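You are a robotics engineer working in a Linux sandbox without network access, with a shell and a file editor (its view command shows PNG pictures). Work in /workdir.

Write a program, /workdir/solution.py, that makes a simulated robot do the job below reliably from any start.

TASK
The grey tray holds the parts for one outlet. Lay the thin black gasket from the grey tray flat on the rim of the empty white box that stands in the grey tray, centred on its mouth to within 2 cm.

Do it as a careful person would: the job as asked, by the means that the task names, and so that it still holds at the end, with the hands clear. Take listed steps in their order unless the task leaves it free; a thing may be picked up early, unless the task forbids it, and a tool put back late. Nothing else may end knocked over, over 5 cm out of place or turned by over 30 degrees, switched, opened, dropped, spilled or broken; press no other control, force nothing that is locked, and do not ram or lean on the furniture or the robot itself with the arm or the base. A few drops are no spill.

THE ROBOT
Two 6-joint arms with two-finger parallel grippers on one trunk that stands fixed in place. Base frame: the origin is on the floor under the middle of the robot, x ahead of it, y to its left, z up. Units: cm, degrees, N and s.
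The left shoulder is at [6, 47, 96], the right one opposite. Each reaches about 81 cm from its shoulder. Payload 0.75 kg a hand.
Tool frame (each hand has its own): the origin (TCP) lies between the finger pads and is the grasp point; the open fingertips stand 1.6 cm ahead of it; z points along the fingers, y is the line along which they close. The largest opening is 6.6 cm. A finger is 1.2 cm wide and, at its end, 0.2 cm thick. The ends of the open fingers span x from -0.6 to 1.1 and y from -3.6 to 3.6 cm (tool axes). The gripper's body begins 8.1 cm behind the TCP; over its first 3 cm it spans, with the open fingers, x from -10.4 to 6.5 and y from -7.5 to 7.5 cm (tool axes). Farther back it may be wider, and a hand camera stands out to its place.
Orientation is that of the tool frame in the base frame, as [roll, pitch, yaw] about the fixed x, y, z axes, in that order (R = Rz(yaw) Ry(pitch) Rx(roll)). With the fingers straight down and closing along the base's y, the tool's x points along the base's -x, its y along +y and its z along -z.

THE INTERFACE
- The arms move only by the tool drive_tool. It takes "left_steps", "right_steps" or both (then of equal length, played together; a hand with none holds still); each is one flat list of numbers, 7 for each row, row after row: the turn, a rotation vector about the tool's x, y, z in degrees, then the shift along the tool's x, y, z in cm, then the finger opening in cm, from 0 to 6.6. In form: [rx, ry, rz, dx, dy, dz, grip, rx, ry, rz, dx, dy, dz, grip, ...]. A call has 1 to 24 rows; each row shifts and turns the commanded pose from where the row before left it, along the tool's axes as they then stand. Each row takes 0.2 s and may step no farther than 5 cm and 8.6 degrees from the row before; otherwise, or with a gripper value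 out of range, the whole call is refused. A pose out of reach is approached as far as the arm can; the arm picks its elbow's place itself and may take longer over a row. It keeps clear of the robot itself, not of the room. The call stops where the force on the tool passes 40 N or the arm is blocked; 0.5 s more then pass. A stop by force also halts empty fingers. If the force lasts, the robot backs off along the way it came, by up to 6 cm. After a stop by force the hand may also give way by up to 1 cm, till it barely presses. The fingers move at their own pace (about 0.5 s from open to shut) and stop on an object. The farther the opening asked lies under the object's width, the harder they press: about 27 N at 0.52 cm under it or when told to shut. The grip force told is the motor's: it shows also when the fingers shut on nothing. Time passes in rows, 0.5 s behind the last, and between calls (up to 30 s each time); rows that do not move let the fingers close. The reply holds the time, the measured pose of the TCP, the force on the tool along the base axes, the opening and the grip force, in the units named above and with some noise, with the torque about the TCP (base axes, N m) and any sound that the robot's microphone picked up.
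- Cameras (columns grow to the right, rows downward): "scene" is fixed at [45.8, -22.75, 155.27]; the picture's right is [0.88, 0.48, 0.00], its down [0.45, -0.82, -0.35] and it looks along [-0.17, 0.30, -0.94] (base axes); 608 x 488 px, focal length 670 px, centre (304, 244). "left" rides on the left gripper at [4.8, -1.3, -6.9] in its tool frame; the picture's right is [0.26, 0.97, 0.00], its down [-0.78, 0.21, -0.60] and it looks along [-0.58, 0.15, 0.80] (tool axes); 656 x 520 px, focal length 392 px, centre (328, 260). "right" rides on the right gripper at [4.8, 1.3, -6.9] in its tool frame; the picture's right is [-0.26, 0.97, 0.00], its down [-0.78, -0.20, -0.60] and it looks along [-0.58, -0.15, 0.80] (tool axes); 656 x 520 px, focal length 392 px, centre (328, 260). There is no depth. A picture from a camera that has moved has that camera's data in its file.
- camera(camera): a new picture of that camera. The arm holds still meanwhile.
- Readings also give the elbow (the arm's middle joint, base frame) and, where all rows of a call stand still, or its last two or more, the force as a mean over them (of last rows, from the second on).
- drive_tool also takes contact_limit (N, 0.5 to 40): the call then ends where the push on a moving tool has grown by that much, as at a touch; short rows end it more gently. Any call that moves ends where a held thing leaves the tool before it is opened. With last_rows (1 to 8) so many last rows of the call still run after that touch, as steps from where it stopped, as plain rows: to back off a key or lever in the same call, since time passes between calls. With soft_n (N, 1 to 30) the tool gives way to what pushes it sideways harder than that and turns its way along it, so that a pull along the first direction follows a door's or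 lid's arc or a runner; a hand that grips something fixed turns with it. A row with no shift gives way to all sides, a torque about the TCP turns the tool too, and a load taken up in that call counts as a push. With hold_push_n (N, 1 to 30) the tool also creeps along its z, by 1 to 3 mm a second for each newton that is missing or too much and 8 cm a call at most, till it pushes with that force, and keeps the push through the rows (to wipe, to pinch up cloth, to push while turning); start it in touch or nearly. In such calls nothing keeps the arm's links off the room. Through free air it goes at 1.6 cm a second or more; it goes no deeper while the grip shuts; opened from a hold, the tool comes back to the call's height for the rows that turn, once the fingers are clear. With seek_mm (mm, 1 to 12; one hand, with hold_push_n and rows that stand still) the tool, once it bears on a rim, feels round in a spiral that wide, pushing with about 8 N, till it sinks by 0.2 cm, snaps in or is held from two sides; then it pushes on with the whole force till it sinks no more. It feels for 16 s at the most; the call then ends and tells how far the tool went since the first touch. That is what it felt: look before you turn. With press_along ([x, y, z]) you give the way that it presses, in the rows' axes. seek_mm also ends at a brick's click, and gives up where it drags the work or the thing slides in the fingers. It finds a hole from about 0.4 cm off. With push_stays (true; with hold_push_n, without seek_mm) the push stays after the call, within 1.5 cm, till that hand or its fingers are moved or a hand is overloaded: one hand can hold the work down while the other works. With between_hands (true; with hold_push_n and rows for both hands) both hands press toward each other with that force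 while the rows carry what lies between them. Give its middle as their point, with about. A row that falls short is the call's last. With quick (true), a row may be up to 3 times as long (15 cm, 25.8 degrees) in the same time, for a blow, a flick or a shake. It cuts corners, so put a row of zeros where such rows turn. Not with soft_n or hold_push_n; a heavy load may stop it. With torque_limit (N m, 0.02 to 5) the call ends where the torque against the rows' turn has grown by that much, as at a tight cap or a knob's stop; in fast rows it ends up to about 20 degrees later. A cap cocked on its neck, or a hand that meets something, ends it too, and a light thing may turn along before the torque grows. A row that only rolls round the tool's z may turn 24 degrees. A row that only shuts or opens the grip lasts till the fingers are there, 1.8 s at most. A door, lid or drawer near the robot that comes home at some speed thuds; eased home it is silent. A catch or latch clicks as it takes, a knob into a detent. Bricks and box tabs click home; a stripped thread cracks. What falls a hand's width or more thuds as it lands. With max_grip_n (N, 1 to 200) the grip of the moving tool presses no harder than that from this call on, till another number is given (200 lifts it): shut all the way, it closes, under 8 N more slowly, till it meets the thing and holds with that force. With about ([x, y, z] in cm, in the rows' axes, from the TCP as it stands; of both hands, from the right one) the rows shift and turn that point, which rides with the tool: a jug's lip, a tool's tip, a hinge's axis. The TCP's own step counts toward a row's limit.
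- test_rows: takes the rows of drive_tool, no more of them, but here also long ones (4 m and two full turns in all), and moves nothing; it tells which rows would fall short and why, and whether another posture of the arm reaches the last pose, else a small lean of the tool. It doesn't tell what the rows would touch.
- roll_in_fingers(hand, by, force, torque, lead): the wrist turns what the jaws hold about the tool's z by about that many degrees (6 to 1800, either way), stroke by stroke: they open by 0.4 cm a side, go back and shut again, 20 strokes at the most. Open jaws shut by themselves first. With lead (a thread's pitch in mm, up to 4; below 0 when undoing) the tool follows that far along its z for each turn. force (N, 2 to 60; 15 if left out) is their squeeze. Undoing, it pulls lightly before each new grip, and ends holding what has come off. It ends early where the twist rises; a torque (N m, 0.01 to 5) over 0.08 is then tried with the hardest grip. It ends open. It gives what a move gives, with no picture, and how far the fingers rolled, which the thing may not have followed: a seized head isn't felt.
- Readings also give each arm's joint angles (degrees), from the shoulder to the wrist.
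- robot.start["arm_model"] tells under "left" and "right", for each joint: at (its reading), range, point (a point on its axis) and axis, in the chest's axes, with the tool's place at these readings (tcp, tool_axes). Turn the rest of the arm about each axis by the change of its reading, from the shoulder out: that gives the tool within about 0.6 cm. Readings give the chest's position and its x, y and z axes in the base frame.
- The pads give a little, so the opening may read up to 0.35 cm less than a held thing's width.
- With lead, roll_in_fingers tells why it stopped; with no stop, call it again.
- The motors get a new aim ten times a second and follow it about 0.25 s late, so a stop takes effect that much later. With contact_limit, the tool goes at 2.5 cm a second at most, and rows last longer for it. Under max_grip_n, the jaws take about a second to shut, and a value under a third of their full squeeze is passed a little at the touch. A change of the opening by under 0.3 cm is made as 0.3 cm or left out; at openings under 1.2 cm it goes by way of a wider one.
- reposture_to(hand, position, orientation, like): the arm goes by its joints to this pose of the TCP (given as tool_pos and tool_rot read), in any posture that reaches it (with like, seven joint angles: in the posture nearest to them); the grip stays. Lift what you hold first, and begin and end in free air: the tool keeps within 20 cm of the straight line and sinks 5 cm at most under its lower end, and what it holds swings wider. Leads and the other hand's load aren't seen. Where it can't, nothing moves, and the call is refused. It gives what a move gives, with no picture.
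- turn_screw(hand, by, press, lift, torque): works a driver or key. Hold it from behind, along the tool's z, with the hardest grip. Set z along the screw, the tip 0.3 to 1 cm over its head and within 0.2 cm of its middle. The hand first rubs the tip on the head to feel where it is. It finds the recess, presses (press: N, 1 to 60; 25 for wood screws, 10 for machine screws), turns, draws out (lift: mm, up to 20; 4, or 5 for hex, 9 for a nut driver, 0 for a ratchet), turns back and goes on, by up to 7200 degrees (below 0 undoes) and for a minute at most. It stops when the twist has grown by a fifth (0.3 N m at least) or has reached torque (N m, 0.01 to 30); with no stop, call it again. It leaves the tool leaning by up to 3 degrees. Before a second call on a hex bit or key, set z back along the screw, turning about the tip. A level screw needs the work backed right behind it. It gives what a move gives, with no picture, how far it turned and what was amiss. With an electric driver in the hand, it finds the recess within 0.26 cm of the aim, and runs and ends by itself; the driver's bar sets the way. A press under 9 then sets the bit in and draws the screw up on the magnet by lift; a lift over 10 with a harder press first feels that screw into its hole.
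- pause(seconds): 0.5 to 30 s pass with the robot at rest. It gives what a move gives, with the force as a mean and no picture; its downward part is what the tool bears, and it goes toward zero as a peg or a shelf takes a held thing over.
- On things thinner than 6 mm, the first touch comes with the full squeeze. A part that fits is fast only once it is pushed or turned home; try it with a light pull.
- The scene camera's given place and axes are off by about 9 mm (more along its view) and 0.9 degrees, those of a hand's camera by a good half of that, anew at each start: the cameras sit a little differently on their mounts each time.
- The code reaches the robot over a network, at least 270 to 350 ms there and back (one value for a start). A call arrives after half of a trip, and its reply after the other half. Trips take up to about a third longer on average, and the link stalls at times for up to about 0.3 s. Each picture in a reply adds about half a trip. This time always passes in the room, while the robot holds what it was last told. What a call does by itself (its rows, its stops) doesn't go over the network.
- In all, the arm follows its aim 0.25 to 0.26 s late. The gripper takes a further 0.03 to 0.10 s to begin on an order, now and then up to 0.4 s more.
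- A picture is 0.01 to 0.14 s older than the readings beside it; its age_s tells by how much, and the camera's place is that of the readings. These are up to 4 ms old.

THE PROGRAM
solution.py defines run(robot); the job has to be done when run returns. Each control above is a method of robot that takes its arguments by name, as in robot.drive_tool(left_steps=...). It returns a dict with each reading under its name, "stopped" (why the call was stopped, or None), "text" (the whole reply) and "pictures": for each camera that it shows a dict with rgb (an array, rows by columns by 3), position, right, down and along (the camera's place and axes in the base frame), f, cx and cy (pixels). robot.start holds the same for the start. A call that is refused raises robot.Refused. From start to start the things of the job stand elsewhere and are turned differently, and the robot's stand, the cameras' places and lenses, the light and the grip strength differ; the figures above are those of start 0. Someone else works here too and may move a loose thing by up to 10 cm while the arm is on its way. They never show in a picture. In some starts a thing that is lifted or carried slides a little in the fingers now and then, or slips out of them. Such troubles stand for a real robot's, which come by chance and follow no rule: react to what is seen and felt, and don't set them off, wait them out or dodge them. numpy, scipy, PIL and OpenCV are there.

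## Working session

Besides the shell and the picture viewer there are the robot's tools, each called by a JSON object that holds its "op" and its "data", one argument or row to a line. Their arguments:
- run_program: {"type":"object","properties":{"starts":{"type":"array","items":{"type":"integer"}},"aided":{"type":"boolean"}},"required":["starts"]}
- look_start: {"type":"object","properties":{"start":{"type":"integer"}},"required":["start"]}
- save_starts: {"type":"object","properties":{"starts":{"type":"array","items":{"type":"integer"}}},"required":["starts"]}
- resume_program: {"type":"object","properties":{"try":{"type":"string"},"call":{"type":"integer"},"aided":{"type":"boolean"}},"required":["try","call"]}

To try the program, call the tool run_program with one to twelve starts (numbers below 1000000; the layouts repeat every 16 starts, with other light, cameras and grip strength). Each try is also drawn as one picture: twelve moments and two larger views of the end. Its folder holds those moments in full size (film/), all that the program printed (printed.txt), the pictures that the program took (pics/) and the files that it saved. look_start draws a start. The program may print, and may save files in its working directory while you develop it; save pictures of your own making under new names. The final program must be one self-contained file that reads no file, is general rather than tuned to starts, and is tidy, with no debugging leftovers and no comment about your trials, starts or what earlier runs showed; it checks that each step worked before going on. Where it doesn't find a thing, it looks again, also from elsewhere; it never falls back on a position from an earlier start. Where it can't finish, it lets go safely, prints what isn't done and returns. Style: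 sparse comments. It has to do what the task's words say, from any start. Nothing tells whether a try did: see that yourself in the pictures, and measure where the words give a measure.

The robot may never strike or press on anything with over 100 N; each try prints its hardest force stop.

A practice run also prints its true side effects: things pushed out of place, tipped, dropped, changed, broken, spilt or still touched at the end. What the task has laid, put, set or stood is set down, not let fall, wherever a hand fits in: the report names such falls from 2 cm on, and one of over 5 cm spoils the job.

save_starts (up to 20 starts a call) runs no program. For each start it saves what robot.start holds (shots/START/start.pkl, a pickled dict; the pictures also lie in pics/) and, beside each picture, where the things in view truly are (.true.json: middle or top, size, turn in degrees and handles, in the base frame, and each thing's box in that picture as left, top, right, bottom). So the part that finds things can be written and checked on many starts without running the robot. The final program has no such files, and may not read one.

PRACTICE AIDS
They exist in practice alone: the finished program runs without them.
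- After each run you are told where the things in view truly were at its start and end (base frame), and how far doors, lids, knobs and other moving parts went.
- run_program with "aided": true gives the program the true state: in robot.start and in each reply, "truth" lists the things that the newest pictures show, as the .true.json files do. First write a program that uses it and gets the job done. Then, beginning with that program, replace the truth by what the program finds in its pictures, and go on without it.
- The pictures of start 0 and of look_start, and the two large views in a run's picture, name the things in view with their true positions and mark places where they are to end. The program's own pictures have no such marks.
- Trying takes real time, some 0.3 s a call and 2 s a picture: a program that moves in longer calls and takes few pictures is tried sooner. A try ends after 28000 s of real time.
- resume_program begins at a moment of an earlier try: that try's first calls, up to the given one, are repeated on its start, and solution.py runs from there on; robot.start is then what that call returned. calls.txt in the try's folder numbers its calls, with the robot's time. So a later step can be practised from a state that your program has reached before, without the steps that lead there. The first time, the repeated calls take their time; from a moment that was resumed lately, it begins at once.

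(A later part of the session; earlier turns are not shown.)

```bash
cd /workdir && wc -l main.py && sed -n 1,330p main.py
```

```text
955 main.py
"""Lay the gasket on the rim of the white box. Units: cm, degrees; poses are 4x4 matrices."""
from collections import namedtuple
from itertools import product

import cv2
import numpy as np
from scipy.ndimage import map_coordinates
from scipy.spatial import cKDTree
from scipy.spatial.transform import Rotation

UP, LEVEL = np.array([0.0, 0.0, 1.0]), np.array([1.0, 1.0, 0.0])

# The parts
HALF, BORE, THICK = 2.5, 2.07, 0.1
MOUTH, BOSS, BOX_HEIGHT, SOCKET_HEIGHT = 2.27, 1.9, 4.2, 3.7

# The robot
JOINTS = [0, 1, 3, 4, 5, 6]
PARKED = np.array([15.0, 5.0, 85.0, 0.0, 90.0, 15.0])
SAG = np.array([0, -0.8, 0.2, 0, -0.25, 0])
DEAD_BAND = np.array([0.13, 1.2, 0.3, 0.15, 0.25, 0.2])
TIP_Z, TIP_FRONT, TIP_BACK = 1.6, 0.665, -0.335
KNUCKLE = ((1.9, -4.0), (2.9, -5.1), (2.9, -5.6), (0, -5.6))
WIDE, NARROW, SHUT = 6.6, 1.5, 0.0
WORK_AREA = np.array([38.0, 0.0, -15.0])  # middle of the space that is searched, from between the shoulders

LEANS = (-21, -18, -15, 0, 15, 18, 21, 24, 27, 30, 33)
CLEARANCE, FLAT, STEEP, ATTEMPTS = 1.3, 7, 67, 12

Fit = namedtuple("Fit", "pose match seen")
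Plan = namedtuple("Plan", "cost arm hold")


class Stuck(Exception):
    """The job can't go on."""


def rot(vector):
    return Rotation.from_rotvec(vector, degrees=True).as_matrix()


def rotvec(matrix):
    return Rotation.from_matrix(matrix).as_rotvec(degrees=True)


def frame(turn=(0, 0, 0), at=(0, 0, 0)):
    pose = np.eye(4)
    pose[:3, :3] = rot(turn) if np.ndim(turn) == 1 else turn
    pose[:3, 3] = at
    return pose


def inv(pose):
    return frame(pose[:3, :3].T, -pose[:3, :3].T @ pose[:3, 3])


def apply(pose, points):
    return np.asarray(points) @ pose[:3, :3].T + pose[:3, 3]


def unit(vectors):
    return vectors / (np.linalg.norm(vectors, axis=-1, keepdims=True) + 1e-12)


def raised(pose, height):
    return frame(at=height * UP) @ pose


def distance(a, b):
    return np.linalg.norm(a[:3, 3] - b[:3, 3])


def angle(a, b):
    return np.linalg.norm(rotvec(a[:3, :3].T @ b[:3, :3]))


def tilt(pose):
    return np.degrees(np.arccos(np.clip(pose[2, 2], -1, 1)))


def righting(normal):
    """The least turn that makes this direction vertical."""
    return rot(unit(np.cross(normal, UP)) * np.degrees(np.arccos(np.clip(unit(normal)[2], -1, 1))))


def quarters(pose):
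    return [pose @ frame(90 * k * UP) for k in range(4)]


def like(pose, other):
    """Of a square part's four equal poses, the one nearest to the other pose."""
    return min(quarters(pose), key=lambda option: angle(option, other))


# ---------------------------------------------------------------- shapes

Outline = namedtuple("Outline", "points tangents normals thickness")  # normals point from dark to bright


def arc(centre, radius, first, last, count, outward):
    angles = np.radians(first + (last - first) * (np.arange(count) + 0.5) / count)
    rays = np.c_[np.cos(angles), np.sin(angles)]
    return np.c_[np.add(centre, radius * rays), outward * rays]


def line(first, last, count, normal):
    return np.c_[np.linspace(first, last, count), np.tile(normal, (count, 1))]


def fourfold(pieces, thickness):
    quarter = np.vstack(pieces)
    turns = [pose[:3, :2].T for pose in quarters(np.eye(4))]
    points = np.vstack([quarter[:, :2] @ turn for turn in turns])
    normals = np.vstack([quarter[:, 2:] @ turn for turn in turns])
    return Outline(points, np.cross(UP, normals), normals, thickness)


GASKET = fourfold([line((HALF, -1.85), (HALF, 1.85), 16, (1, 0)), arc((1.95, 1.95), 0.55, 0, 90, 5, 1),
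                   arc((0, 0), BORE, 0, 90, 16, -1), arc((BOSS, BOSS), 0.21, 0, 360, 6, -1)], THICK)
RIM = fourfold([line((HALF, -1.95), (HALF, 1.95), 12, (-1, 0)), arc((2.05, 2.05), 0.45, 0, 90, 3, -1),
                line((MOUTH, -1.35), (MOUTH, 1.35), 12, (1, 0)), arc((BOSS, BOSS), 0.38, 180, 270, 4, -1),
                line((1.52, 1.9), (1.52, 2.12), 3, (1, 0)), line((1.9, 1.52), (2.12, 1.52), 3, (0, 1)),
                arc((BOSS, BOSS), 0.11, 0, 360, 4, 1)], 0.0)


def finger_section(back, width, side):
    """Corners of a finger this far behind its tip: inner front, inner back, outer back, outer front."""
    front, rear = TIP_FRONT + 0.201 * back, TIP_BACK - 0.35 * back
    inner, outer = side * (width / 2 + 0.096 * back), side * (width / 2 + 0.167 + 0.443 * back)
    return np.c_[[front, rear, rear, front], [inner, inner, outer, outer], np.full(4, TIP_Z - back)]


def finger_outline(width):
    points, tangents, normals = [], [], []
    for side in (-1, 1):
        tip, near, far = (finger_section(back, width, side) for back in (0, 2.5, 4))
        for first, last, normal, count in ((tip[0], tip[1], (0, -side, 0), 10), (tip[1], far[1], (0, -side, 0), 20),
                                           (tip[3], near[3], (1, 0, 0), 20)):
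            points += list(np.linspace(first, last, count + 2)[1:-1])
            tangents += [unit(last - first)] * count
            normals += [normal] * count
    return Outline(np.array(points), np.array(tangents), np.array(normals, float), 0.0)


def finger_hulls(width):
    hulls = []
    for side in (-1, 1):
        hulls.append(np.vstack([finger_section(0, width, side), finger_section(7, width, side)]))
        hulls.append(np.array([(x, side * (width / 2 + y), z) for y in (0.3, 5) for x, z in KNUCKLE]))
    return hulls


def hand_points(width):
    fingers = [finger_section(back, width, side) for side in (-1, 1) for back in np.arange(0, 7, 0.7)]
    knuckles = [(x, y, z) for x, z in KNUCKLE for y in np.linspace(-1, 1, 7) * (width / 2 + 3.5)]
    camera = product((4.0, 5.3, 6.5), (-2.5, -1.3, 0, 1.3, 2.5), (-6.3,))
    body = product((-4, 0, 4), np.linspace(-7.5, 7.5, 7), (-8.1,))
    motor = product((-10.4, -8.5, -6.5), (-2.5, 0, 2.5), (-8.1,))
    return np.vstack(fingers + [list(part) for part in (knuckles, camera, body, motor)])


# ---------------------------------------------------------------- seeing

def camera_pose(picture):
    return frame(rotvec(np.column_stack([picture["right"], picture["down"], picture["along"]])), picture["position"])


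def sample(image, pixels):
    return map_coordinates(image, [pixels[..., 1], pixels[..., 0]], order=1)


def edge_field(grey, blur):
    smooth = cv2.GaussianBlur(np.log(grey + 15), (0, 0), blur)
    dx, dy = cv2.Sobel(smooth, -1, 1, 0) / 8, cv2.Sobel(smooth, -1, 0, 1) / 8
    size = np.hypot(dx, dy) + 0.06 / blur
    return dx / size, dy / size


def correlate(field, points, normals):
    cells = np.round(points).astype(int)
    half = np.abs(cells).max()
    kernel = np.zeros((2 * half + 1, 2 * half + 1, 2), np.float32)
    np.add.at(kernel, (cells[:, 1] + half, cells[:, 0] + half), normals)
    return sum(cv2.filter2D(field[k], -1, kernel[..., k], borderType=cv2.BORDER_CONSTANT) for k in range(2))


class View:
    """One picture, in which outlines of known shape are found and measured."""

    def __init__(self, picture, pose=None):
        self.pose = camera_pose(picture) if pose is None else pose
        self.f, self.centre = picture["f"], np.array([picture["cx"], picture["cy"]]) - 0.5
        self.rgb = np.asarray(picture["rgb"], np.float32)
        self.grey = cv2.GaussianBlur(self.rgb.mean(axis=2), (0, 0), 0.7)
        self.free = np.ones(self.grey.shape, np.float32)

    @property
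    def eye(self):
        return self.pose[:3, 3]

    def project(self, points):
        local = (points - self.eye) @ self.pose[:3, :3]
        return self.f * local[..., :2] / np.maximum(local[..., 2:], 0.1) + self.centre

    def on_level(self, pixels, z):
        rays = np.c_[(pixels - self.centre) / self.f, np.ones(len(pixels))] @ self.pose[:3, :3].T
        return self.eye + rays * (z - self.eye[2]) / np.minimum(rays[:, 2:], -1e-3)

    def region(self, points):
        mask = np.zeros(self.grey.shape, np.uint8)
        return cv2.fillConvexPoly(mask, cv2.convexHull(np.round(self.project(points)).astype(np.int32)), 1)

    def hide(self, mask):
        self.free[cv2.dilate(mask, np.ones((7, 7), np.uint8)) > 0] = 0

    def hide_gasket(self, pose):
        points = apply(pose, GASKET.points)
        bore = np.linalg.norm(GASKET.points, axis=1) < BORE + 0.01
        self.hide(self.region(points) & ~self.region(points[bore]))

    def hide_box(self, rim, gasket):
        """Hide the box where it can stand in front of the gasket."""
        if apply(gasket, GASKET.points)[:, 2].max() < rim[2, 3] - BOX_HEIGHT + 1.5:
            top = apply(rim, 1.1 * RIM.points)
            self.hide(self.region(np.vstack([top, top - BOX_HEIGHT * UP])))

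    def colour(self, points):
        pixels = self.project(points)
        pixels = pixels[sample(self.free, pixels) > 0.99]
        if not len(pixels):
            return np.ones(3)
        return np.array([np.median(sample(self.rgb[..., k], pixels)) for k in range(3)]) + 1

    def edges(self, outline, pose):
        """Points, pixels and crosswise directions of an outline in one pose or in many."""
        turn = np.swapaxes(pose[..., :3, :3], -1, -2)
        points, normals = outline.points @ turn + pose[..., None, :3, 3], outline.normals @ turn
        facing = np.sign(np.sum(normals * (self.eye - points), axis=-1, keepdims=True))
        points = points - facing * outline.thickness / 2 * pose[..., None, :3, 2]
        pixels = self.project(points)
        across = unit((self.project(points + 0.01 * outline.tangents @ turn) - pixels)[..., ::-1] * [-1, 1])
        outward = np.sum(across * (self.project(points + 0.01 * normals) - pixels), axis=-1, keepdims=True)
        return points, pixels, across * np.sign(outward)

    def offsets(self, pixels, across, reach):
        """How far across from each pixel the nearest dark-to-bright edge lies."""
        steps = np.arange(-reach - 1, reach + 1.01, 0.5)
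        grid = pixels[:, None] + steps[None, :, None] * across[:, None]
        profile, free = sample(self.grey, grid), sample(self.free, grid) > 0.99
        slope = (profile[:, 2:] - profile[:, :-2]) * (free[:, 2:] & free[:, :-2])
        steps, middle = steps[2:-2], slope[:, 1:-1]
        peaks = (middle >= slope[:, 2:]) & (middle >= slope[:, :-2]) & (middle > 1.8)
        best = np.argmax(peaks * np.sqrt(np.abs(middle)) * np.exp(-0.7 * (steps / reach) ** 2), axis=1)
        rows = np.arange(len(pixels))
        before, peak, after = (slope[rows, best + k] for k in range(3))
        offset = steps[best] + 0.25 * (after - before) / np.maximum(2 * peak - before - after, 1e-3)
        visible = free[:, free.shape[1] // 2]
        return offset, peaks[rows, best] & visible, visible

    def fit(self, outline, guess, spread):
        """Robust fit of a pose, and of the edges' bloom, within about spread (3 shifts, 3 turns) of the guess."""
        state, pose = np.zeros(7), guess
        prior = np.diag(1 / np.r_[spread, 0.3] ** 2)
        first = np.clip(0.25 * self.f / np.linalg.norm(apply(guess, outline.points[0]) - self.eye), 2.5, 8)
        for reach in np.round(2 * np.r_[np.geomspace(first, 2, 6), 2, 2]) / 2:
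            points, pixels, across = self.edges(outline, pose)
            offset, found, visible = self.offsets(pixels, across, reach)
            motions = list(np.eye(3)) + [np.radians(np.cross(axis, points - pose[:3, 3])) for axis in np.eye(3)]
            rates = [np.sum((self.project(points + 0.01 * m) - pixels) * across, axis=1) / 0.01 for m in motions]
            jacobian = np.column_stack(rates + [np.ones(len(points))])
            miss, step = np.where(found, offset - state[6], 0), np.zeros(7)
            for scale in (reach / 2, reach / 3, reach / 4):
                weighted = jacobian.T * found / (1 + ((miss - jacobian @ step) / scale) ** 2) ** 2 / (reach / 3) ** 2
                step = np.linalg.solve(weighted @ jacobian + prior, weighted @ miss - prior @ state)
            state += step
            pose = frame(rot(state[3:6]) @ guess[:3, :3], guess[:3, 3] + state[:3])
        good = found & (np.abs(miss - jacobian @ step) < 0.8)
        offset, flipped, _ = self.offsets(pixels, -across, 2)  # against a still darker ground an edge flips
        credit = np.maximum(good, 0.7 * (flipped & (np.abs(offset) < 0.8)))
        return Fit(pose, credit.sum() / max(visible.sum(), 1), visible.mean())

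    def best_fits(self, outline, guesses, spread, match, seen):
        fits = [self.fit(outline, guess, spread) for guess in guesses]
        fits = [fit for fit in fits if fit.match >= match and fit.seen >= seen]
        return sorted(fits, key=lambda fit: -(fit.match - 0.3) * fit.seen)

    def likeliest(self, outline, poses, count):
        """The poses that the picture's edges agree with best."""
        _, pixels, across = self.edges(outline, poses)
        field = np.stack([sample(part * self.free, pixels) for part in edge_field(self.grey, 2.5)], axis=-1)
        return poses[np.argsort(-np.sum(field * across, axis=(1, 2)))[:count]]

    def scan(self, outline, plane, span, lifts=(0,), count=3):
        """Likely poses of a square part within span of a plane's origin: count of them for each lift off the plane."""
        cell = 0.12
        ticks = np.arange(-span, span, cell)
        grid = np.stack(np.meshgrid(ticks, ticks), axis=-1) @ plane[:3, :2].T + plane[:3, 3]
        pixels = self.project(grid).astype(np.float32)
        blur = 0.4 * cell * self.f / distance(plane, self.pose)
        flat = cv2.remap(cv2.GaussianBlur(self.grey, (0, 0), blur), pixels, None, cv2.INTER_LINEAR)
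        free = cv2.erode(cv2.remap(self.free, pixels, None, cv2.INTER_NEAREST), np.ones((3, 3), np.uint8))
        field = [part * free for part in edge_field(flat, 0.8)]
        height = (self.eye - plane[:3, 3]) @ plane[:3, 2]
        turns, poses = rot(np.outer(range(0, 90, 6), UP)), []
        for scale in height / (height - np.array(lifts)):
            scores = np.array([correlate(field, scale / cell * outline.points @ turn[:2].T, outline.normals @ turn[:2].T)
                               for turn in turns])
            best = scores.max(axis=0)
            for _ in range(count):
                row, column = np.unravel_index(best.argmax(), best.shape)
                turn = turns[scores[:, row, column].argmax()]
                poses.append(frame(plane[:3, :3] @ turn, self.eye + (grid[row, column] - self.eye) / scale))
                cv2.circle(best, (int(column), int(row)), 8, 0, -1)
        return poses

    def find_rim(self, near, span, lifts, seen=0.6):
        """The rim of an open white box that doesn't stand in a carton."""
        guesses = self.scan(RIM, frame(at=near), span, lifts)
        for fit in self.best_fits(RIM, guesses, (1, 1, 3, 4, 4, 8), 0.72, seen):
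            white = self.colour(apply(fit.pose, RIM.points + 0.1 * RIM.normals))
            ground = self.colour(apply(fit.pose, 4.3 * unit(RIM.points) - BOX_HEIGHT * UP))
            if warmth(ground) < warmth(white) + 0.2:
                return fit.pose
        return None

    def find_gasket(self, near, span, lifts):
        """A gasket that lies about level, and not in a carton."""
        guesses = self.scan(GASKET, frame(at=near), span, lifts)
        for fit in self.best_fits(GASKET, guesses, (1, 1, 3, 8, 8, 8), 0.7, 0.5):
            if warmth(self.colour(apply(fit.pose, 1.4 * unit(GASKET.points)))) < 0.35:
```

```bash
cd /workdir && sed -n 330,660p main.py
```

```text
            if warmth(self.colour(apply(fit.pose, 1.4 * unit(GASKET.points)))) < 0.35:
                return fit.pose
        return None

    def find_leaning_gasket(self, near):
        guesses = []
        for slope, heading in product((28, 48, 66, 83), range(0, 360, 20)):
            turn = rot(heading * UP) @ rot([slope, 0, 0])
            if unit(self.eye - near) @ turn[:, 2] > 0.35:
                for offset in np.arange(-4, 4, 0.07 * (self.eye - near) @ turn[:, 2]):
                    guesses += self.scan(GASKET, frame(turn, near + offset * turn[:, 2]), 7.5, count=1)
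        spread = (1, 1, 2, 12, 12, 12)
        guesses = [self.fit(GASKET, guess, spread).pose for guess in self.likeliest(GASKET, np.array(guesses), 60)]
        fits = self.best_fits(GASKET, guesses, spread, 0.72, 0.7)
        return fits[0].pose if fits else None

    def blue_spots(self, z):
        red, green, blue = cv2.GaussianBlur(self.rgb, (0, 0), 1.5).transpose(2, 0, 1)
        rows, columns = np.nonzero((blue > 1.4 * np.maximum(red, green) + 8)[::3, ::3])
        return self.on_level(3.0 * np.c_[columns, rows], z)

    def clutter_spots(self, gasket, floor):
        """Edges on the floor around the gasket: tray wall, screws and the like."""
        mask = (np.hypot(*edge_field(self.grey, 1.5)) > 0.5) & (self.free > 0)
        mask &= self.region(apply(gasket, 1.13 * GASKET.points)) == 0
        rows, columns = np.nonzero(mask[::2, ::2])
        return self.on_level(2.0 * np.c_[columns, rows], floor + 0.45)


def warmth(colour):
    return np.log(colour[0] / colour[2])


# ---------------------------------------------------------------- moving

class Chain:
    """Kinematics of one arm."""

    def __init__(self, start, hand):
        model = start["arm_model"][hand]
        chest = frame(rotvec(np.array(start["chest axes"]).T), start["chest position"])
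        self.home = np.array(model["at"])[JOINTS]
        self.limits = np.array(model["range"])[JOINTS]
        self.points = apply(chest, model["point"])[JOINTS]
        self.axes = unit(np.array(model["axis"])[JOINTS] @ chest[:3, :3].T)
        self.tool = chest @ frame(rotvec(np.array(model["tool_axes"]).T), model["tcp"])
        self.shoulder, self.wrist = self.points[1], apply(inv(self.tool), self.points[4])
        self.length = np.linalg.norm(self.points[[1, 4]] - self.points[2], axis=1).sum()

    def forward(self, angles):
        pose, points, axes = np.eye(4), [], []
        for turn, point, axis in zip(rot(self.axes * (angles - self.home)[:, None]), self.points, self.axes):
            points.append(apply(pose, point))
            axes.append(pose[:3, :3] @ axis)
            pose = pose @ frame(turn, point - turn @ point)
        return pose @ self.tool, np.array(points), np.array(axes)

    def spare_reach(self, pose):
        return self.length - np.linalg.norm(apply(pose, self.wrist) - self.shoulder)

    def solve(self, goal, seed):
        if self.spare_reach(goal) < 0.1:
            return None
        angles = np.array(seed, float)
        pose, _, axes = self.forward(angles)
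        angles[5] += rotvec(goal[:3, :3] @ pose[:3, :3].T) @ axes[5]
        for _ in range(40):
            pose, points, axes = self.forward(angles)
            miss = np.r_[goal[:3, 3] - pose[:3, 3], 0.3 * rotvec(goal[:3, :3] @ pose[:3, :3].T)]
            if np.abs(miss).max() < 2e-3:
                return (angles + 180) % 360 - 180
            jacobian = np.hstack([np.radians(np.cross(axes, pose[:3, 3] - points)), 0.3 * axes]).T
            step = np.linalg.solve(jacobian.T @ jacobian + 1e-5 * np.eye(6), jacobian.T @ miss)
            angles += step * min(1.0, 15 / np.abs(step).max())
        return None


class Arm:
    """One arm and its camera. Its poses are the readings, turned by the correction that the pictures give."""

    def __init__(self, robot, hand):
        self.robot, self.hand = robot, hand
        self.chain = Chain(robot.start, hand)
        self.correction = np.eye(3)
        self.read(robot.start)
        self.command = self.reading
        self.mount = inv(self.reading) @ camera_pose(robot.start["pictures"][hand])
        self.calibrated = False
        self.sag = SAG.copy()  # the command has to lead a joint by its sag +- its dead band

    def read(self, reply):
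        turn = Rotation.from_euler("xyz", reply[self.hand + "_tool_rot"], degrees=True)
        self.reading = frame(turn.as_matrix(), reply[self.hand + "_tool_pos"])
        self.width = reply[self.hand + "_grip_width"]
        told = np.array(reply[self.hand + "_joint angles"])[JOINTS]
        solved = self.chain.solve(self.reading, told)
        self.angles = told if solved is None else solved

    @property
    def pose(self):
        return frame(self.correction @ self.reading[:3, :3], self.reading[:3, 3])

    @property
    def holding(self):
        return SHUT + 0.14 < self.width < 0.75

    def angles_for(self, goal):
        angles = self.chain.solve(frame(self.correction.T @ goal[:3, :3], goal[:3, 3]), self.chain.home)
        low, high = self.chain.limits.T
        if angles is None or (angles < low + 4).any() or (angles > high - 4).any() or angles[2] < 28:
            return None
        return angles

    def strain(self, goal, start=None, easy_roll=70):
        """Cost of a pose: a stretched arm reads its own friction as a force, and joints need room for corrections."""
        angles = self.angles_for(goal)
        if angles is None:
            return np.inf
        roll = 0 if start is None else angles[5] - start[5]
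        return (max(0, 64 - angles[2]) / 9) ** 2 + (max(0, abs(angles[5]) - 150) / 8) ** 2 + (roll / easy_roll) ** 2

    def dip(self, start, goal, points):
        """How far the lowest of these points on the tool sinks, between two poses, under its height at either."""
        ends = [self.angles_for(pose) for pose in (start, goal)]
        if any(angles is None for angles in ends):
            return 0
        heights = [apply(self.chain.forward(angles)[0], points)[:, 2].min() for angles in np.linspace(*ends, 11)]
        return min(heights[0], heights[-1]) - min(heights)

    def drive(self, poses, grip):
        rows, last = [], self.command
        for pose in poses:
            step = inv(last) @ pose
            rows += [*rotvec(step[:3, :3]), *step[:3, 3], grip]
            last = pose
        try:
            reply = self.robot.drive_tool(**{self.hand + "_steps": [float(value) for value in rows]})
        except self.robot.Refused:
            return False
        self.read(reply)
        whole = not reply["stopped"] and "out of reach" not in reply["text"]
        self.command = last if whole else self.reading
        return whole

    def rest(self, grip, press=0):
        """Set the fingers, with the command eased to where the hand is or, by press, below that."""
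        self.drive([raised(self.chain.forward(self.angles + self.sag)[0], -press)] * 3, grip)

    def swing(self, goal, grip, pace, touching=False):
        """Go to these joint angles: take up each joint's dead band, travel, then slacken so that nothing creeps."""
        for _ in range(8):
            travel = goal - self.angles
            turning = max(abs(travel[[0, 3, 5]]).sum(), abs(travel).max())
            rows = max(distance(self.chain.forward(goal)[0], self.reading) / pace, turning / min(4.5, 6 * pace), 3)
            share = min(1.0, 20 / rows)
            travel, rows = share * travel, min(20, int(np.ceil(rows)))
            end, way = self.angles + travel, np.sign(travel) * (np.abs(travel) > 0.04)
            eased = np.r_[0.5 - 0.5 * np.cos(np.linspace(0, np.pi, rows + 1)), 1, 1]
            path = [self.angles + part * travel + way * DEAD_BAND for part in eased] + [end]
            if not self.drive([self.chain.forward(angles + self.sag)[0] for angles in path], grip):
                return False
            if not touching:
                self.sag += 0.45 * np.abs(way) * np.clip(end - self.angles, -1, 1)
            if share == 1:
                return True
        return False

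    def move(self, goal, grip, pace=0.5, within=0.5):
        """Go to a pose in free air, at about pace cm a row."""
        angles, stops = self.angles_for(goal), 0
        if angles is None:
            return False
        for _ in range(3):
            stops += not self.swing(angles, grip, pace)
            if stops > 1 or (grip == SHUT and not self.holding):
                return False
            if distance(self.pose, goal) < within and angle(self.pose, goal) < 4:
                return True
            pace /= 2
        return distance(self.pose, goal) < within + 0.5

    def touch(self, goal, grip):
        """Ease toward a pose that lies at or beyond a surface."""
        angles = self.angles_for(goal)
        return angles is not None and self.swing(angles, grip, 0.15, touching=True)

    def rise(self, z, grip):
        """Lift the TCP to this height, drawing it toward the shoulder where the reach asks for that."""
        pose = self.pose
        inward = unit((self.chain.shoulder - pose[:3, 3]) * LEVEL)
        if z > pose[2, 3] + 0.3:
            goals = [frame(at=(z - pose[2, 3]) * (UP + slant * inward)) @ pose for slant in (0, 0.15, 0.3, 0.6)]
            self.move(min(goals, key=lambda goal: max(self.strain(goal), 3)), grip, pace=0.8, within=1)

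    def park(self):
        for _ in range(3):
            if np.abs(self.angles - PARKED).max() < 5 or self.swing(PARKED, WIDE, 2.5):
                return
        raise Stuck(f"the {self.hand} arm can't move aside")

    def calibrate(self, picture):
        """Find how the camera sits on the hand from the outline of the open fingers."""
        view, fingers = View(picture, self.mount), finger_outline(self.width)
        fingers = fingers._replace(points=fingers.points - view.eye)
        across, along = np.arange(-1.4, 1.41, 0.1), np.arange(-1.5, 1.51, 0.25)
        shifts = np.array([(0, 0, 0), *product(across, across, along)])
        poses = np.tile(np.eye(4), (len(shifts), 1, 1))
        poses[:, :3, 3] = apply(self.mount, shifts)
        fits = view.best_fits(fingers, view.likeliest(fingers, poses, 4), (0.5,) * 6, 0.75, 0.9)
        if fits:
            self.mount = frame(at=view.eye) @ inv(fits[0].pose) @ self.mount
            self.calibrated = True

    def view(self, picture, pose, width):
        view = View(picture, pose @ self.mount)
        for hull in finger_hulls(width):
            view.hide(view.region(apply(pose, hull)))
        return view

    def look(self):
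        picture = self.robot.camera(camera=self.hand)["pictures"][self.hand]
        if not self.calibrated:
            self.calibrate(picture)
        return self.view(picture, self.pose, self.width)

    def lookouts(self, points, side=None):
        """Unlike poses that show these points between the open fingers, from above or from a side, the best first."""
        view = self.view(self.robot.start["pictures"][self.hand], np.eye(4), WIDE)
        clear = cv2.erode(view.free, np.ones((61, 61), np.uint8), borderType=cv2.BORDER_CONSTANT, borderValue=0)
        target, ray = points.mean(axis=0), self.mount[:3, :3] @ unit(np.array([0, -0.15, 1]))
        slants = range(0, 41, 10) if side is None else (38,)
        axis = unit(np.cross(UP, self.chain.shoulder - target if side is None else side))
        options = []
        for yaw, slant in product(range(0, 360, 30), slants):
            turn = rot(slant * axis) @ rot(yaw * UP) @ rot([180, 0, 0]) @ righting(ray)
            pose = frame(turn, target - turn @ (self.mount[:3, 3] + 24 * ray))
            if tilt(pose) > 130:
                hidden = 1 - sample(clear, view.project(apply(inv(pose), points))).mean()
                options.append((self.strain(pose, self.angles, 140) + 20 * hidden + slant / 8, pose))
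        poses = []
        for cost, pose in sorted(options, key=lambda option: option[0]):
            if cost < 20 and all(angle(pose, other) > 45 for other in poses):
                poses.append(pose)
        return poses


# ---------------------------------------------------------------- the job

def tips_down(lean):
    """The tool's pose, closing along y, with the lowest stretch of its fingertips on the ground at the origin."""
    turn = rot([180, 0, 0]) @ rot([0, lean, 0])
    lowest = TIP_BACK if lean > 0 else TIP_FRONT
    contact = lowest + (0.5 if lean > 0 else -0.5) * min(1, 4 / max(abs(lean), 1))
    return frame(turn, [-turn[0] @ [contact, 0, TIP_Z], 0, -turn[2] @ [lowest, 0, TIP_Z]])


def holds():
    """Poses of the tool in the gasket's frame, astride the middle of a wall."""
    for wall, yaw, lean in product(quarters(np.eye(4)), (-90, 90), LEANS):
        yield wall @ frame(yaw * UP, [(HALF + BORE) / 2, 0, -THICK / 2]) @ tips_down(lean)


def astride(hold, aside):
    """Whether fingers that stand so far aside of a hold still have the wall's narrow middle between them."""
    return abs(aside @ hold[:3, 0]) < 0.2 and abs(aside @ hold[:3, 1]) < 0.33


class Job:
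    def __init__(self, robot):
        self.robot = robot
        self.arms = [Arm(robot, "left"), Arm(robot, "right")]
        self.ahead = np.mean([arm.chain.shoulder for arm in self.arms], axis=0) + WORK_AREA
        self.arm = None
        self.rim = self.gasket = None
        self.rim_in_sight = False
        self.grasp = self.held = None  # the tool's pose as it took the gasket; the gasket's pose in the tool
        self.socket = self.clutter = np.zeros((0, 3))
        self.failed = []

    @property
    def floor(self):
        return self.rim[2, 3] - BOX_HEIGHT

    def off_box(self):
        return unit((self.gasket[:3, 3] - self.rim[:3, 3]) * LEVEL)

    def use(self, arm):
        if self.arm is not None and arm is not self.arm:
            self.clear()
        for other in self.arms:
            if other is not arm:
                other.park()
        self.arm = arm

    def clear(self):
        if self.rim is not None:
            self.arm.rise(self.rim[2, 3] + 7, WIDE if self.arm.width > 2 * NARROW else NARROW)

    def overview(self, picture):
        """Find both parts roughly with the scene camera."""
        view = View(picture)
        rim = view.find_rim(self.ahead, 30, np.arange(-8, 9, 4))
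        gasket = None if rim is None else view.find_gasket(rim[:3, 3] - BOX_HEIGHT * UP, 21, (-2, 2))
        if gasket is None:
            return False
        self.rim, self.gasket = (frame(righting(pose[:3, 2]) @ pose[:3, :3], pose[:3, 3]) for pose in (rim, gasket))
        self.gasket[:3, 3] = view.on_level(view.project(gasket[None, :3, 3]), self.floor)[0]
        self.note_obstacles(view)
        return True

    def note_obstacles(self, view):
        self.socket = view.blue_spots(self.floor + SOCKET_HEIGHT - 1)
        self.clutter = view.clutter_spots(self.gasket, self.floor)

    def survey(self, spot=None):
        """Measure both parts with the hand camera, around a spot or where they were last seen."""
        self.clear()
        if spot is None:
            points = np.vstack([apply(self.rim, RIM.points), apply(self.gasket, GASKET.points)])
            faces = sorted((face[:3, 0] for face in quarters(self.rim)), key=lambda side: -side @ self.off_box())
            above = self.arm.lookouts(points)
            poses = above[:1] + [pose for side in faces for pose in self.arm.lookouts(points, side)[:1]] + above[1:2]
        else:
            points = spot + RIM.points
            poses = self.arm.lookouts(points)[:1]
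        for pose in poses:
            if self.arm.move(pose, WIDE, pace=1.6, within=3):
                view = self.arm.look()
                if self.arm.calibrated and self.measure(view, points.mean(axis=0)):
                    return True
        return False
```

```bash
cd /workdir && sed -n 660,1000p main.py; cat devtail.py; cat ed.py
```

```text
        return False

    def measure(self, view, near):
        steps, level = (6, near[2]) if self.rim is None else (2, self.rim[2, 3])
        rim = view.find_rim(np.r_[near[:2], level], 17, 1.2 * np.arange(-steps, steps + 1))
        if rim is not None:
            rim = self.correct(view, righting(rim[:3, 2])) @ rim
            level = rim[2, 3]
        elif self.rim is None:
            return False
        gasket = view.find_gasket(np.r_[near[:2], level], 17, np.arange(-5.3, 1.3, 1.08))
        if gasket is None and self.gasket is not None:
            gasket = view.find_leaning_gasket(np.r_[self.gasket[:2, 3], level - BOX_HEIGHT / 2])
        if gasket is None:
            self.rim = self.rim if rim is None else rim
            return False
        if rim is None:
            rim = self.rim_past(view, gasket)
        elif tilt(gasket) < 3.5:
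            change = self.correct(view, self.twist(rim, gasket) @ righting(rim[:3, 2] + gasket[:3, 2]))
            rim, gasket = change @ rim, change @ gasket
        self.rim_in_sight = rim is not None
        self.rim, self.gasket = rim if self.rim_in_sight else self.rim, gasket
        self.note_obstacles(view)
        return self.rim_in_sight or self.seated()

    def correct(self, view, turn):
        """Turn the hand's believed pose, and the view with it, about the TCP."""
        before = self.arm.pose
        self.arm.correction = turn @ self.arm.correction
        change = self.arm.pose @ inv(before)
        view.pose = change @ view.pose
        return change

    def twist(self, rim, gasket):
        """The turn about the vertical that brings both parts back to how they were seen before, if there is one."""
        if self.gasket is None:
            return np.eye(3)
        pairs = (rim, self.rim), (gasket, self.gasket)
        first, second = (rotvec(old[:3, :3] @ like(new, old)[:3, :3].T)[2] for new, old in pairs)
        return rot((first + second) / 2 * UP) if abs(first - second) < 1.5 and abs(first) < 10 else np.eye(3)

    def rim_past(self, view, gasket):
        """The rim, from the part of it that the gasket leaves in sight."""
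        view.hide_gasket(gasket)
        if tilt(gasket) > FLAT or gasket[2, 3] < self.rim[2, 3] - 1.5:
            return view.find_rim(self.rim[:3, 3], 9, (-1.2, 0, 1.2), seen=0.3)
        guesses = view.scan(RIM, raised(gasket, -THICK / 2), 8)
        fits = view.best_fits(RIM, guesses, (1, 1, 0.1, 0.5, 0.5, 8), 0.7, 0.3)
        return fits[0].pose if fits else None

    def find_parts(self):
        if self.gasket is not None and self.survey():
            return
        self.use(None)
        if self.overview(self.robot.camera(camera="scene")["pictures"]["scene"]):
            self.use(self.plan().arm)
            if self.survey():
                return
        for arm, aside, forward in product(self.arms, (4, 16), (2, -8, 12)):
            self.use(arm)
            if self.survey(self.ahead + [forward, np.sign(arm.chain.shoulder[1]) * aside, 0]):
                return
        raise Stuck("the box and the gasket can't both be found")

    def seated(self):
        """With the rim all covered, its place is known only from another posture, and so less exactly."""
        offset = self.gasket[:3, 3] - self.rim[:3, 3]
        return np.hypot(*offset[:2]) < (1.3 if self.rim_in_sight else 2) and abs(offset[2]) < 1.3 and tilt(self.gasket) < FLAT

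    def best_seat(self, arm, hold, start):
        """Cost and pose of the gasket's best seat on the rim."""
        seats = quarters(raised(self.rim, THICK / 2))
        costs = [arm.strain(raised(seat @ hold, 1), start) for seat in seats]
        return min(costs), seats[int(np.argmin(costs))]

    def hidden(self, camera):
        """The share of the gasket that the box hides from a camera."""
        points, eye = apply(inv(self.rim) @ self.gasket, GASKET.points), apply(inv(self.rim), camera[:3, 3])
        crossings = eye + (points - eye) * eye[2] / (eye[2] - points[:, 2:])
        return np.mean((points[:, 2] < -1) & (np.abs(crossings).max(axis=1) < 1.1 * HALF))

    def plan(self):
        """Choose the arm and the hold that keep clear of the other parts and reach both places with ease."""
        ticks = np.linspace(-HALF, HALF, 21)
        box = apply(self.rim, list(product(ticks, ticks, [0])))
        columns = [(cKDTree(spots[:, :2]), self.floor + height, weight) for spots, height, weight in
                   ((box, BOX_HEIGHT, 30), (self.socket, SOCKET_HEIGHT, 30), (self.clutter, 0.8, 6)) if len(spots)]
        hand, best = hand_points(NARROW), Plan(np.inf, None, None)
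        headroom = self.floor - 0.5 + np.minimum(0.4 * (TIP_Z - hand[:, 2]), 2.9)
        for hold in holds():
            tool, lean = self.gasket @ hold, np.degrees(np.arcsin(hold[2, 0]))
            points = apply(tool, hand)
            if tilt(tool) < 140 or (points[:, 2] < headroom).any():
                continue
            cost = 3 * (abs(lean) > 1) + (lean / (15 if lean > 0 else 8)) ** 2 + (max(0, 155 - tilt(tool)) / 5) ** 2
            cost += 3 * sum(distance(tool, other) < 1.5 and angle(tool, other) < 60 for other in self.failed)
            for tree, top, weight in columns:
                gap = np.hypot(tree.query(points[:, :2])[0], np.maximum(points[:, 2] - top, 0)).min()
                cost += weight * max(0, 1 - gap / 0.9) ** 2
            for arm in self.arms:
                total = cost + 2 * (arm is not self.arm) + 100 * max(0, self.hidden(tool @ arm.mount) - 0.1) ** 2
                if total < best.cost:
                    total += arm.strain(raised(tool, 4))
                if total < best.cost:
                    total += self.best_seat(arm, hold, arm.angles_for(raised(tool, 4)))[0]
                    best = min(best, Plan(total, arm, hold), key=lambda plan: plan.cost)
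        if best.arm is None:
            raise Stuck("no arm reaches both the gasket and the box")
        return best

    def track_rim(self, view):
        guesses = view.scan(RIM, self.rim, 6, (-0.4, 0, 0.4), count=2) + [self.rim]
        fits = view.best_fits(RIM, guesses, (1, 1, 0.3, 0.5, 0.5, 8), 0.65, 0.2)
        return like(fits[0].pose, self.rim) if fits else None

    def track_gasket(self, view, slack):
        """Measure the lying gasket again; False if it isn't within slack of where it was."""
        view.hide_box(self.rim, self.gasket)
        guesses = view.scan(GASKET, self.gasket, 5, count=2) + [self.gasket]
        fits = view.best_fits(GASKET, guesses, (1, 1, 0.4, 1, 1, 8), 0.7, 0.25)
        if not fits or distance(fits[0].pose, self.gasket) > slack:
            return False
        self.rim = frame(at=fits[0].pose[:3, 3] - self.gasket[:3, 3]) @ self.rim
        self.gasket = like(fits[0].pose, self.gasket)
        return True

    def approach(self, goal, slack):
        """Come to a pose over the gasket and see that both parts are still there."""
        if not self.arm.move(goal, NARROW, pace=slack - 0.4, within=0.4 * slack):
            return False
        view = self.arm.look()
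        rim = self.track_rim(view)
        in_sight = sample(view.free, view.project(apply(self.rim, RIM.points))).mean()
        return self.track_gasket(view, slack) and (in_sight < 0.6 or (rim is not None and distance(rim, self.rim) < 1))

    def touch_down(self, hold, lead):
        """Lower the fingertips till the camera shows them as deep as the gasket's underside; how far aside they are."""
        tips, aim = [(TIP_BACK, 0, TIP_Z), (TIP_FRONT, 0, TIP_Z)], frame(at=lead) @ hold
        for depth in (0.55, 0.8, 1.1):
            if not (self.arm.touch(self.gasket @ raised(aim, -depth), NARROW) and self.track_gasket(self.arm.look(), 1.2)):
                return None
            actual, wanted = apply(inv(self.gasket) @ self.arm.pose, tips), apply(hold, tips)
            aside = (actual - wanted).mean(axis=0) * LEVEL
            if actual[:, 2].min() - wanted[:, 2].min() < 0.02 + 0.14 * abs(hold[2, 0]) or not astride(hold, aside):
                break
            aim = frame(at=aside) @ hold
        return aside

    def pick(self, hold):
        arm, lead = self.arm, np.zeros(3)
        near = self.gasket @ raised(hold, 1.5)
        if not self.approach(raised(near, max(self.rim[2, 3] + TIP_Z + 1.8 - near[2, 3], 1.5)), 1.7):
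            return False
        for _ in range(4):
            aside = self.touch_down(hold, lead) if self.approach(self.gasket @ raised(hold, 1.5), 0.8) else None
            if aside is None:
                return False
            if not astride(hold, aside):
                lead = lead - 0.6 * aside
                continue
            arm.rest(SHUT, press=0.45)
            self.grasp, self.held = arm.pose, inv(hold)
            if arm.holding and arm.move(frame(at=0.3 * self.off_box() + 1.2 * UP) @ arm.pose, SHUT, pace=0.2):
                if self.track_held(arm.look()):
                    return True
            self.put_back()
        return False

    def track_held(self, view):
        """Measure how the gasket sits in the fingers."""
        changes = np.random.default_rng(0).normal(size=(3000, 6)) * [0.3, 0.06, 0.1, 4, 10, 5]
        changes[0] = 0
        poses = np.tile(np.eye(4), (len(changes), 1, 1))
        poses[:, :3, 3], poses[:, :3, :3] = changes[:, :3], rot(changes[:, 3:])
        poses = self.arm.pose @ frame(at=TIP_Z * UP) @ poses @ frame(at=-TIP_Z * UP) @ self.held
        fits = view.best_fits(GASKET, [poses[0], *view.likeliest(GASKET, poses, 6)], (0.5, 0.5, 0.5, 10, 10, 10), 0.55, 0.2)
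        if fits:
            self.held = inv(self.arm.pose) @ fits[0].pose
        return bool(fits)

    def carry(self, gasket, **options):
        return self.arm.move(gasket @ inv(self.held), SHUT, **options)

    def sight_rim(self, seat, height):
        """Hold the gasket beside its seat, so that the camera sees the rim past it, and measure both."""
        tool = seat @ inv(self.held)
        aside = -1.3 * unit(tool[:3, 0] * LEVEL) + 0.9 * unit((tool[:3, 3] - seat[:3, 3]) * LEVEL)
        if not self.carry(frame(at=aside + height * UP) @ seat, pace=0.8):
            return None
        view = self.arm.look()
        self.track_held(view)
        view.hide_gasket(self.arm.pose @ self.held)
        return self.track_rim(view)

    def place(self):
        arm = self.arm
        points = np.vstack([apply(self.held, GASKET.points), TIP_Z * UP])
        over = raised(arm.pose, max(0.3, self.rim[2, 3] + CLEARANCE - apply(arm.pose, points)[:, 2].min()))
        seat = self.best_seat(arm, inv(self.held), arm.angles)[1]
        dip = arm.dip(over, raised(seat @ inv(self.held), CLEARANCE), points)
        if not arm.move(raised(over, dip), SHUT, within=0.4):
            return False
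        for _ in range(3):
            rim = self.sight_rim(seat, CLEARANCE + dip)
            if rim is None:
                return False
            shift, self.rim = distance(rim, self.rim), rim
            seat = like(raised(rim, THICK / 2), seat)
            if shift < 1.2:
                break
        if not self.carry(raised(seat, 0.7), pace=0.3, within=0.3):
            return False
        self.track_held(arm.look())
        if not arm.touch(raised(seat, -0.1) @ inv(self.held), SHUT) and arm.holding:
            return False
        self.let_go()
        return True

    def let_go(self):
        arm = self.arm
        self.gasket, self.held = arm.pose @ self.held, None
        arm.rest(NARROW)
        arm.move(raised(arm.pose, 1.5), NARROW, pace=0.25, within=0.7)

    def put_back(self):
        """Set the gasket down where it was taken, unless it has slipped out."""
        arm = self.arm
        if arm.holding and distance(arm.pose, self.grasp) > 0.3:
            over = raised(self.grasp, max(arm.pose[2, 3] - self.grasp[2, 3], 1))
            if distance(over, arm.pose) > 1:
                arm.move(raised(arm.pose, 1), SHUT)
                arm.move(raised(over, 1), SHUT)
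            if arm.holding and arm.move(raised(self.grasp, 1), SHUT):
                arm.touch(self.grasp, SHUT)
        self.let_go()

    def tip_flat(self):
        """Draw the top edge of a gasket that stands on edge away from what it leans on."""
        arm, points = self.arm, apply(self.gasket, GASKET.points)
        top = points[points[:, 2] > points[:, 2].max() - 0.25].mean(axis=0) - self.rim[:3, 3]
        if np.hypot(*top[:2]) < 1.5:
            raise Stuck("the gasket stands inside the box")
        normal = self.gasket[:3, 2]
        away = unit(normal * LEVEL) * np.sign(normal @ (self.off_box() if np.hypot(*top[:2]) < 4.5 else UP))
        top[2] = max(top[2] - 0.4, 0.3)
        poses = [frame(yaw * UP, top) @ tips_down(lean) for yaw in range(0, 360, 20) for lean in (10, 25)]
        pose = min(poses, key=lambda option: arm.strain(frame(at=self.rim[:3, 3]) @ option, arm.angles, 140))
        if not arm.move(frame(at=self.rim[:3, 3] - 2 * away + 2.2 * UP) @ pose, NARROW, pace=1.2):
            return
        rim = self.track_rim(arm.look())
        if rim is not None and distance(rim, self.rim) < 2:
            self.rim = rim
            if arm.move(frame(at=rim[:3, 3] - 2 * away) @ pose, NARROW, pace=0.3, within=0.15):
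                arm.touch(frame(at=rim[:3, 3] + 2.2 * away) @ pose, NARROW)

    def attempt(self):
        if tilt(self.gasket) > STEEP:
            return self.tip_flat()
        plan = self.plan()
        if plan.arm is not self.arm:
            return self.use(plan.arm)
        tool = self.gasket @ plan.hold
        if not (self.pick(plan.hold) and self.place()):
            self.failed.append(tool)
            if self.held is not None:
                self.put_back()

    def work(self):
        if self.overview(self.robot.start["pictures"]["scene"]):
            self.use(self.plan().arm)
        self.find_parts()
        for _ in range(ATTEMPTS):
            if self.seated():
                break
            self.attempt()
            self.find_parts()
        if not self.seated():
            raise Stuck(f"{ATTEMPTS} attempts at it have failed")

    def withdraw(self):
        if self.held is not None:
            self.put_back()
        if self.arm is not None:
            self.clear()


def run(robot):
    job = Job(robot)
    try:
        job.work()
        print("Done: the gasket lies flat on the rim of the box.")
    except Stuck as trouble:
        print(f"Not done: the gasket isn't laid on the box, as {trouble}.")
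    finally:
        job.withdraw()


# ======== dev only
import pickle as _pk, time as _tm, functools as _ft
np.set_printoptions(precision=2, suppress=True, linewidth=200)
_EXTRA={}; _LOG=[]; _OUT=[]; _N=[0]
def _p(*a): _OUT.append(' '.join(str(x) for x in a))
def _s(p):
    if p is None: return 'None'
    e=Rotation.from_matrix(p[:3,:3]).as_euler('zyx',degrees=True)
    return f'{np.round(p[:3,3],2)}y{e[0]:.1f}t{tilt(p):.1f}'
class _Proxy:
    def __init__(s,r): s._r=r; s.start=r.start; s.Refused=r.Refused; _LOG.append(('start',{},r.start))
    def __getattr__(s,n):
        def f(**k):
            if n=='drive_tool': k.update(_EXTRA)
            try: r=getattr(s._r,n)(**k)
            except s.Refused as e: _p('  REFUSED',e); raise
            _LOG.append((n,k,r)); _N[0]+=1
            if r.get('stopped'): _p('  STOP',r['stopped'])
            if 'out of reach' in r['text']: _p('  REACH')
            if n=='camera' and 'truth' in r: _p('  truth',[(x['name'],x.get('centre',x.get('top')),x['yaw'],x.get('tilt')) for x in r['truth'] if x['name'] in('gasket','socket box rim') and x.get('centre',x.get('top'))[0]<59])
            return r
        return f
def _wrap(c,n,fmt):
    o=getattr(c,n)
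    def f(s,*a,**k):
        t=_tm.process_time(); r=o(s,*a,**k); _p(f'#{_N[0]} {n} ({_tm.process_time()-t:.1f}s)',fmt(s,a,k,r)); return r
    setattr(c,n,f)
def _sw(s,a,k,r):
    g=s.chain.forward(a[0])[0]; L=[x[2] for x in _LOG if 'time' in x[2]][-1]
    return f"{s.hand[0]} t{L['time']} q{np.round(s.angles).astype(int)} dq{s.angles-a[0]} dp{s.reading[:3,3]-g[:3,3]} F{np.linalg.norm(L[s.hand+'_force']):.0f} w{s.width}"
_wrap(Arm,'swing',_sw)
_VIEWS={}
def _bf(s,a,k,r):
    im=_VIEWS.get(_N[0])
    if im is None or im[0] is not s:
        b=(255*(s.rgb[:,:,::-1]/255)**.7).astype('u1').copy(); im=_VIEWS[_N[0]]=(s,b)
    e=cv2.morphologyEx(s.free,cv2.MORPH_GRADIENT,np.ones((2,2)))>0; im[1][e]=(255,160,0)
    for f in r[:1]:
        for q in s.edges(a[0],f.pose)[1]: cv2.circle(im[1],tuple(int(round(c*16)) for c in np.clip(q,-999,1999)),10,(0,0,255) if a[0] is RIM else (0,255,0),-1,cv2.LINE_AA,4)
    return ('RIM' if a[0] is RIM else 'GASKET' if a[0] is GASKET else 'other')+' '+' | '.join(f'{_s(f.pose)} m{f.match:.2f} s{f.seen:.2f}' for f in r[:1])
_wrap(View,'best_fits',_bf)
_wrap(Job,'plan',lambda s,a,k,r: r and f'{r.arm.hand} cost {r.cost:.1f} lean {180-tilt(r.hold):.0f} toolx {(s.gasket@r.hold)[:3,0]} at {(s.gasket@r.hold)[:3,3]-s.gasket[:3,3]}')
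for _n in ('overview','measure','approach','pick','place','put_back','tip_flat'):
    _wrap(Job,_n,lambda s,a,k,r: f'-> {r} rim {_s(s.rim)} gasket {_s(s.gasket)}'+(f' corr {rotvec(s.arm.correction)}' if s.arm else ''))
_wrap(Job,'track_held',lambda s,a,k,r: f'{r} held '+('None' if s.held is None else f'{s.held[:3,3]} n {s.held[:3,2]}'))
_MODE=None
_place=Job.place; _ST={}
def _dplace(s):
    if _MODE=='drop' and _ST.get('n',0)<_DROPS:
        _ST['n']=_ST.get('n',0)+1; g=np.random.default_rng(int(abs(s.rim[:3,3].sum())*1000)); a=s.arm
        G=a.pose@s.held; v=(G[:3,3]-s.rim[:3,3])*[1,1,0]; d=rot(g.uniform(-25,25)*UP)@unit(v)*g.uniform(2.3,2.9)
        up=raised(G,s.rim[2,3]+1.3-apply(G,GASKET.points)[:,2].min()); s.carry(up)
        s.carry(frame(righting(G[:3,2])@G[:3,:3],s.rim[:3,3]+d+1.3*UP)); a.rest(NARROW); _p('  DROPPED at',d); return False
    return _place(s)
Job.place=_dplace
_run=run
def run(robot):
    del _LOG[:],_OUT[:]; _N[0]=0; _VIEWS.clear(); _ST.clear()
    try: _run(_Proxy(robot))
    finally:
        open('trace.txt','w').write('\n'.join(_OUT)+'\n'); _pk.dump(_LOG,open('log.pkl','wb'))
        for n,(v,im) in _VIEWS.items(): cv2.imwrite(f'ov{n:03d}.jpg',im)
s=open('main.py').read()
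def rep(a,b):
    global s
    assert s.count(a)==1,(s.count(a),a)
    s=s.replace(a,b)
def span(a,b,t):
    global s
    i=s.index(a); j=s.index(b,i); s=s[:i]+t+s[j:]
def save(): open('main.py','w').write(s)
```

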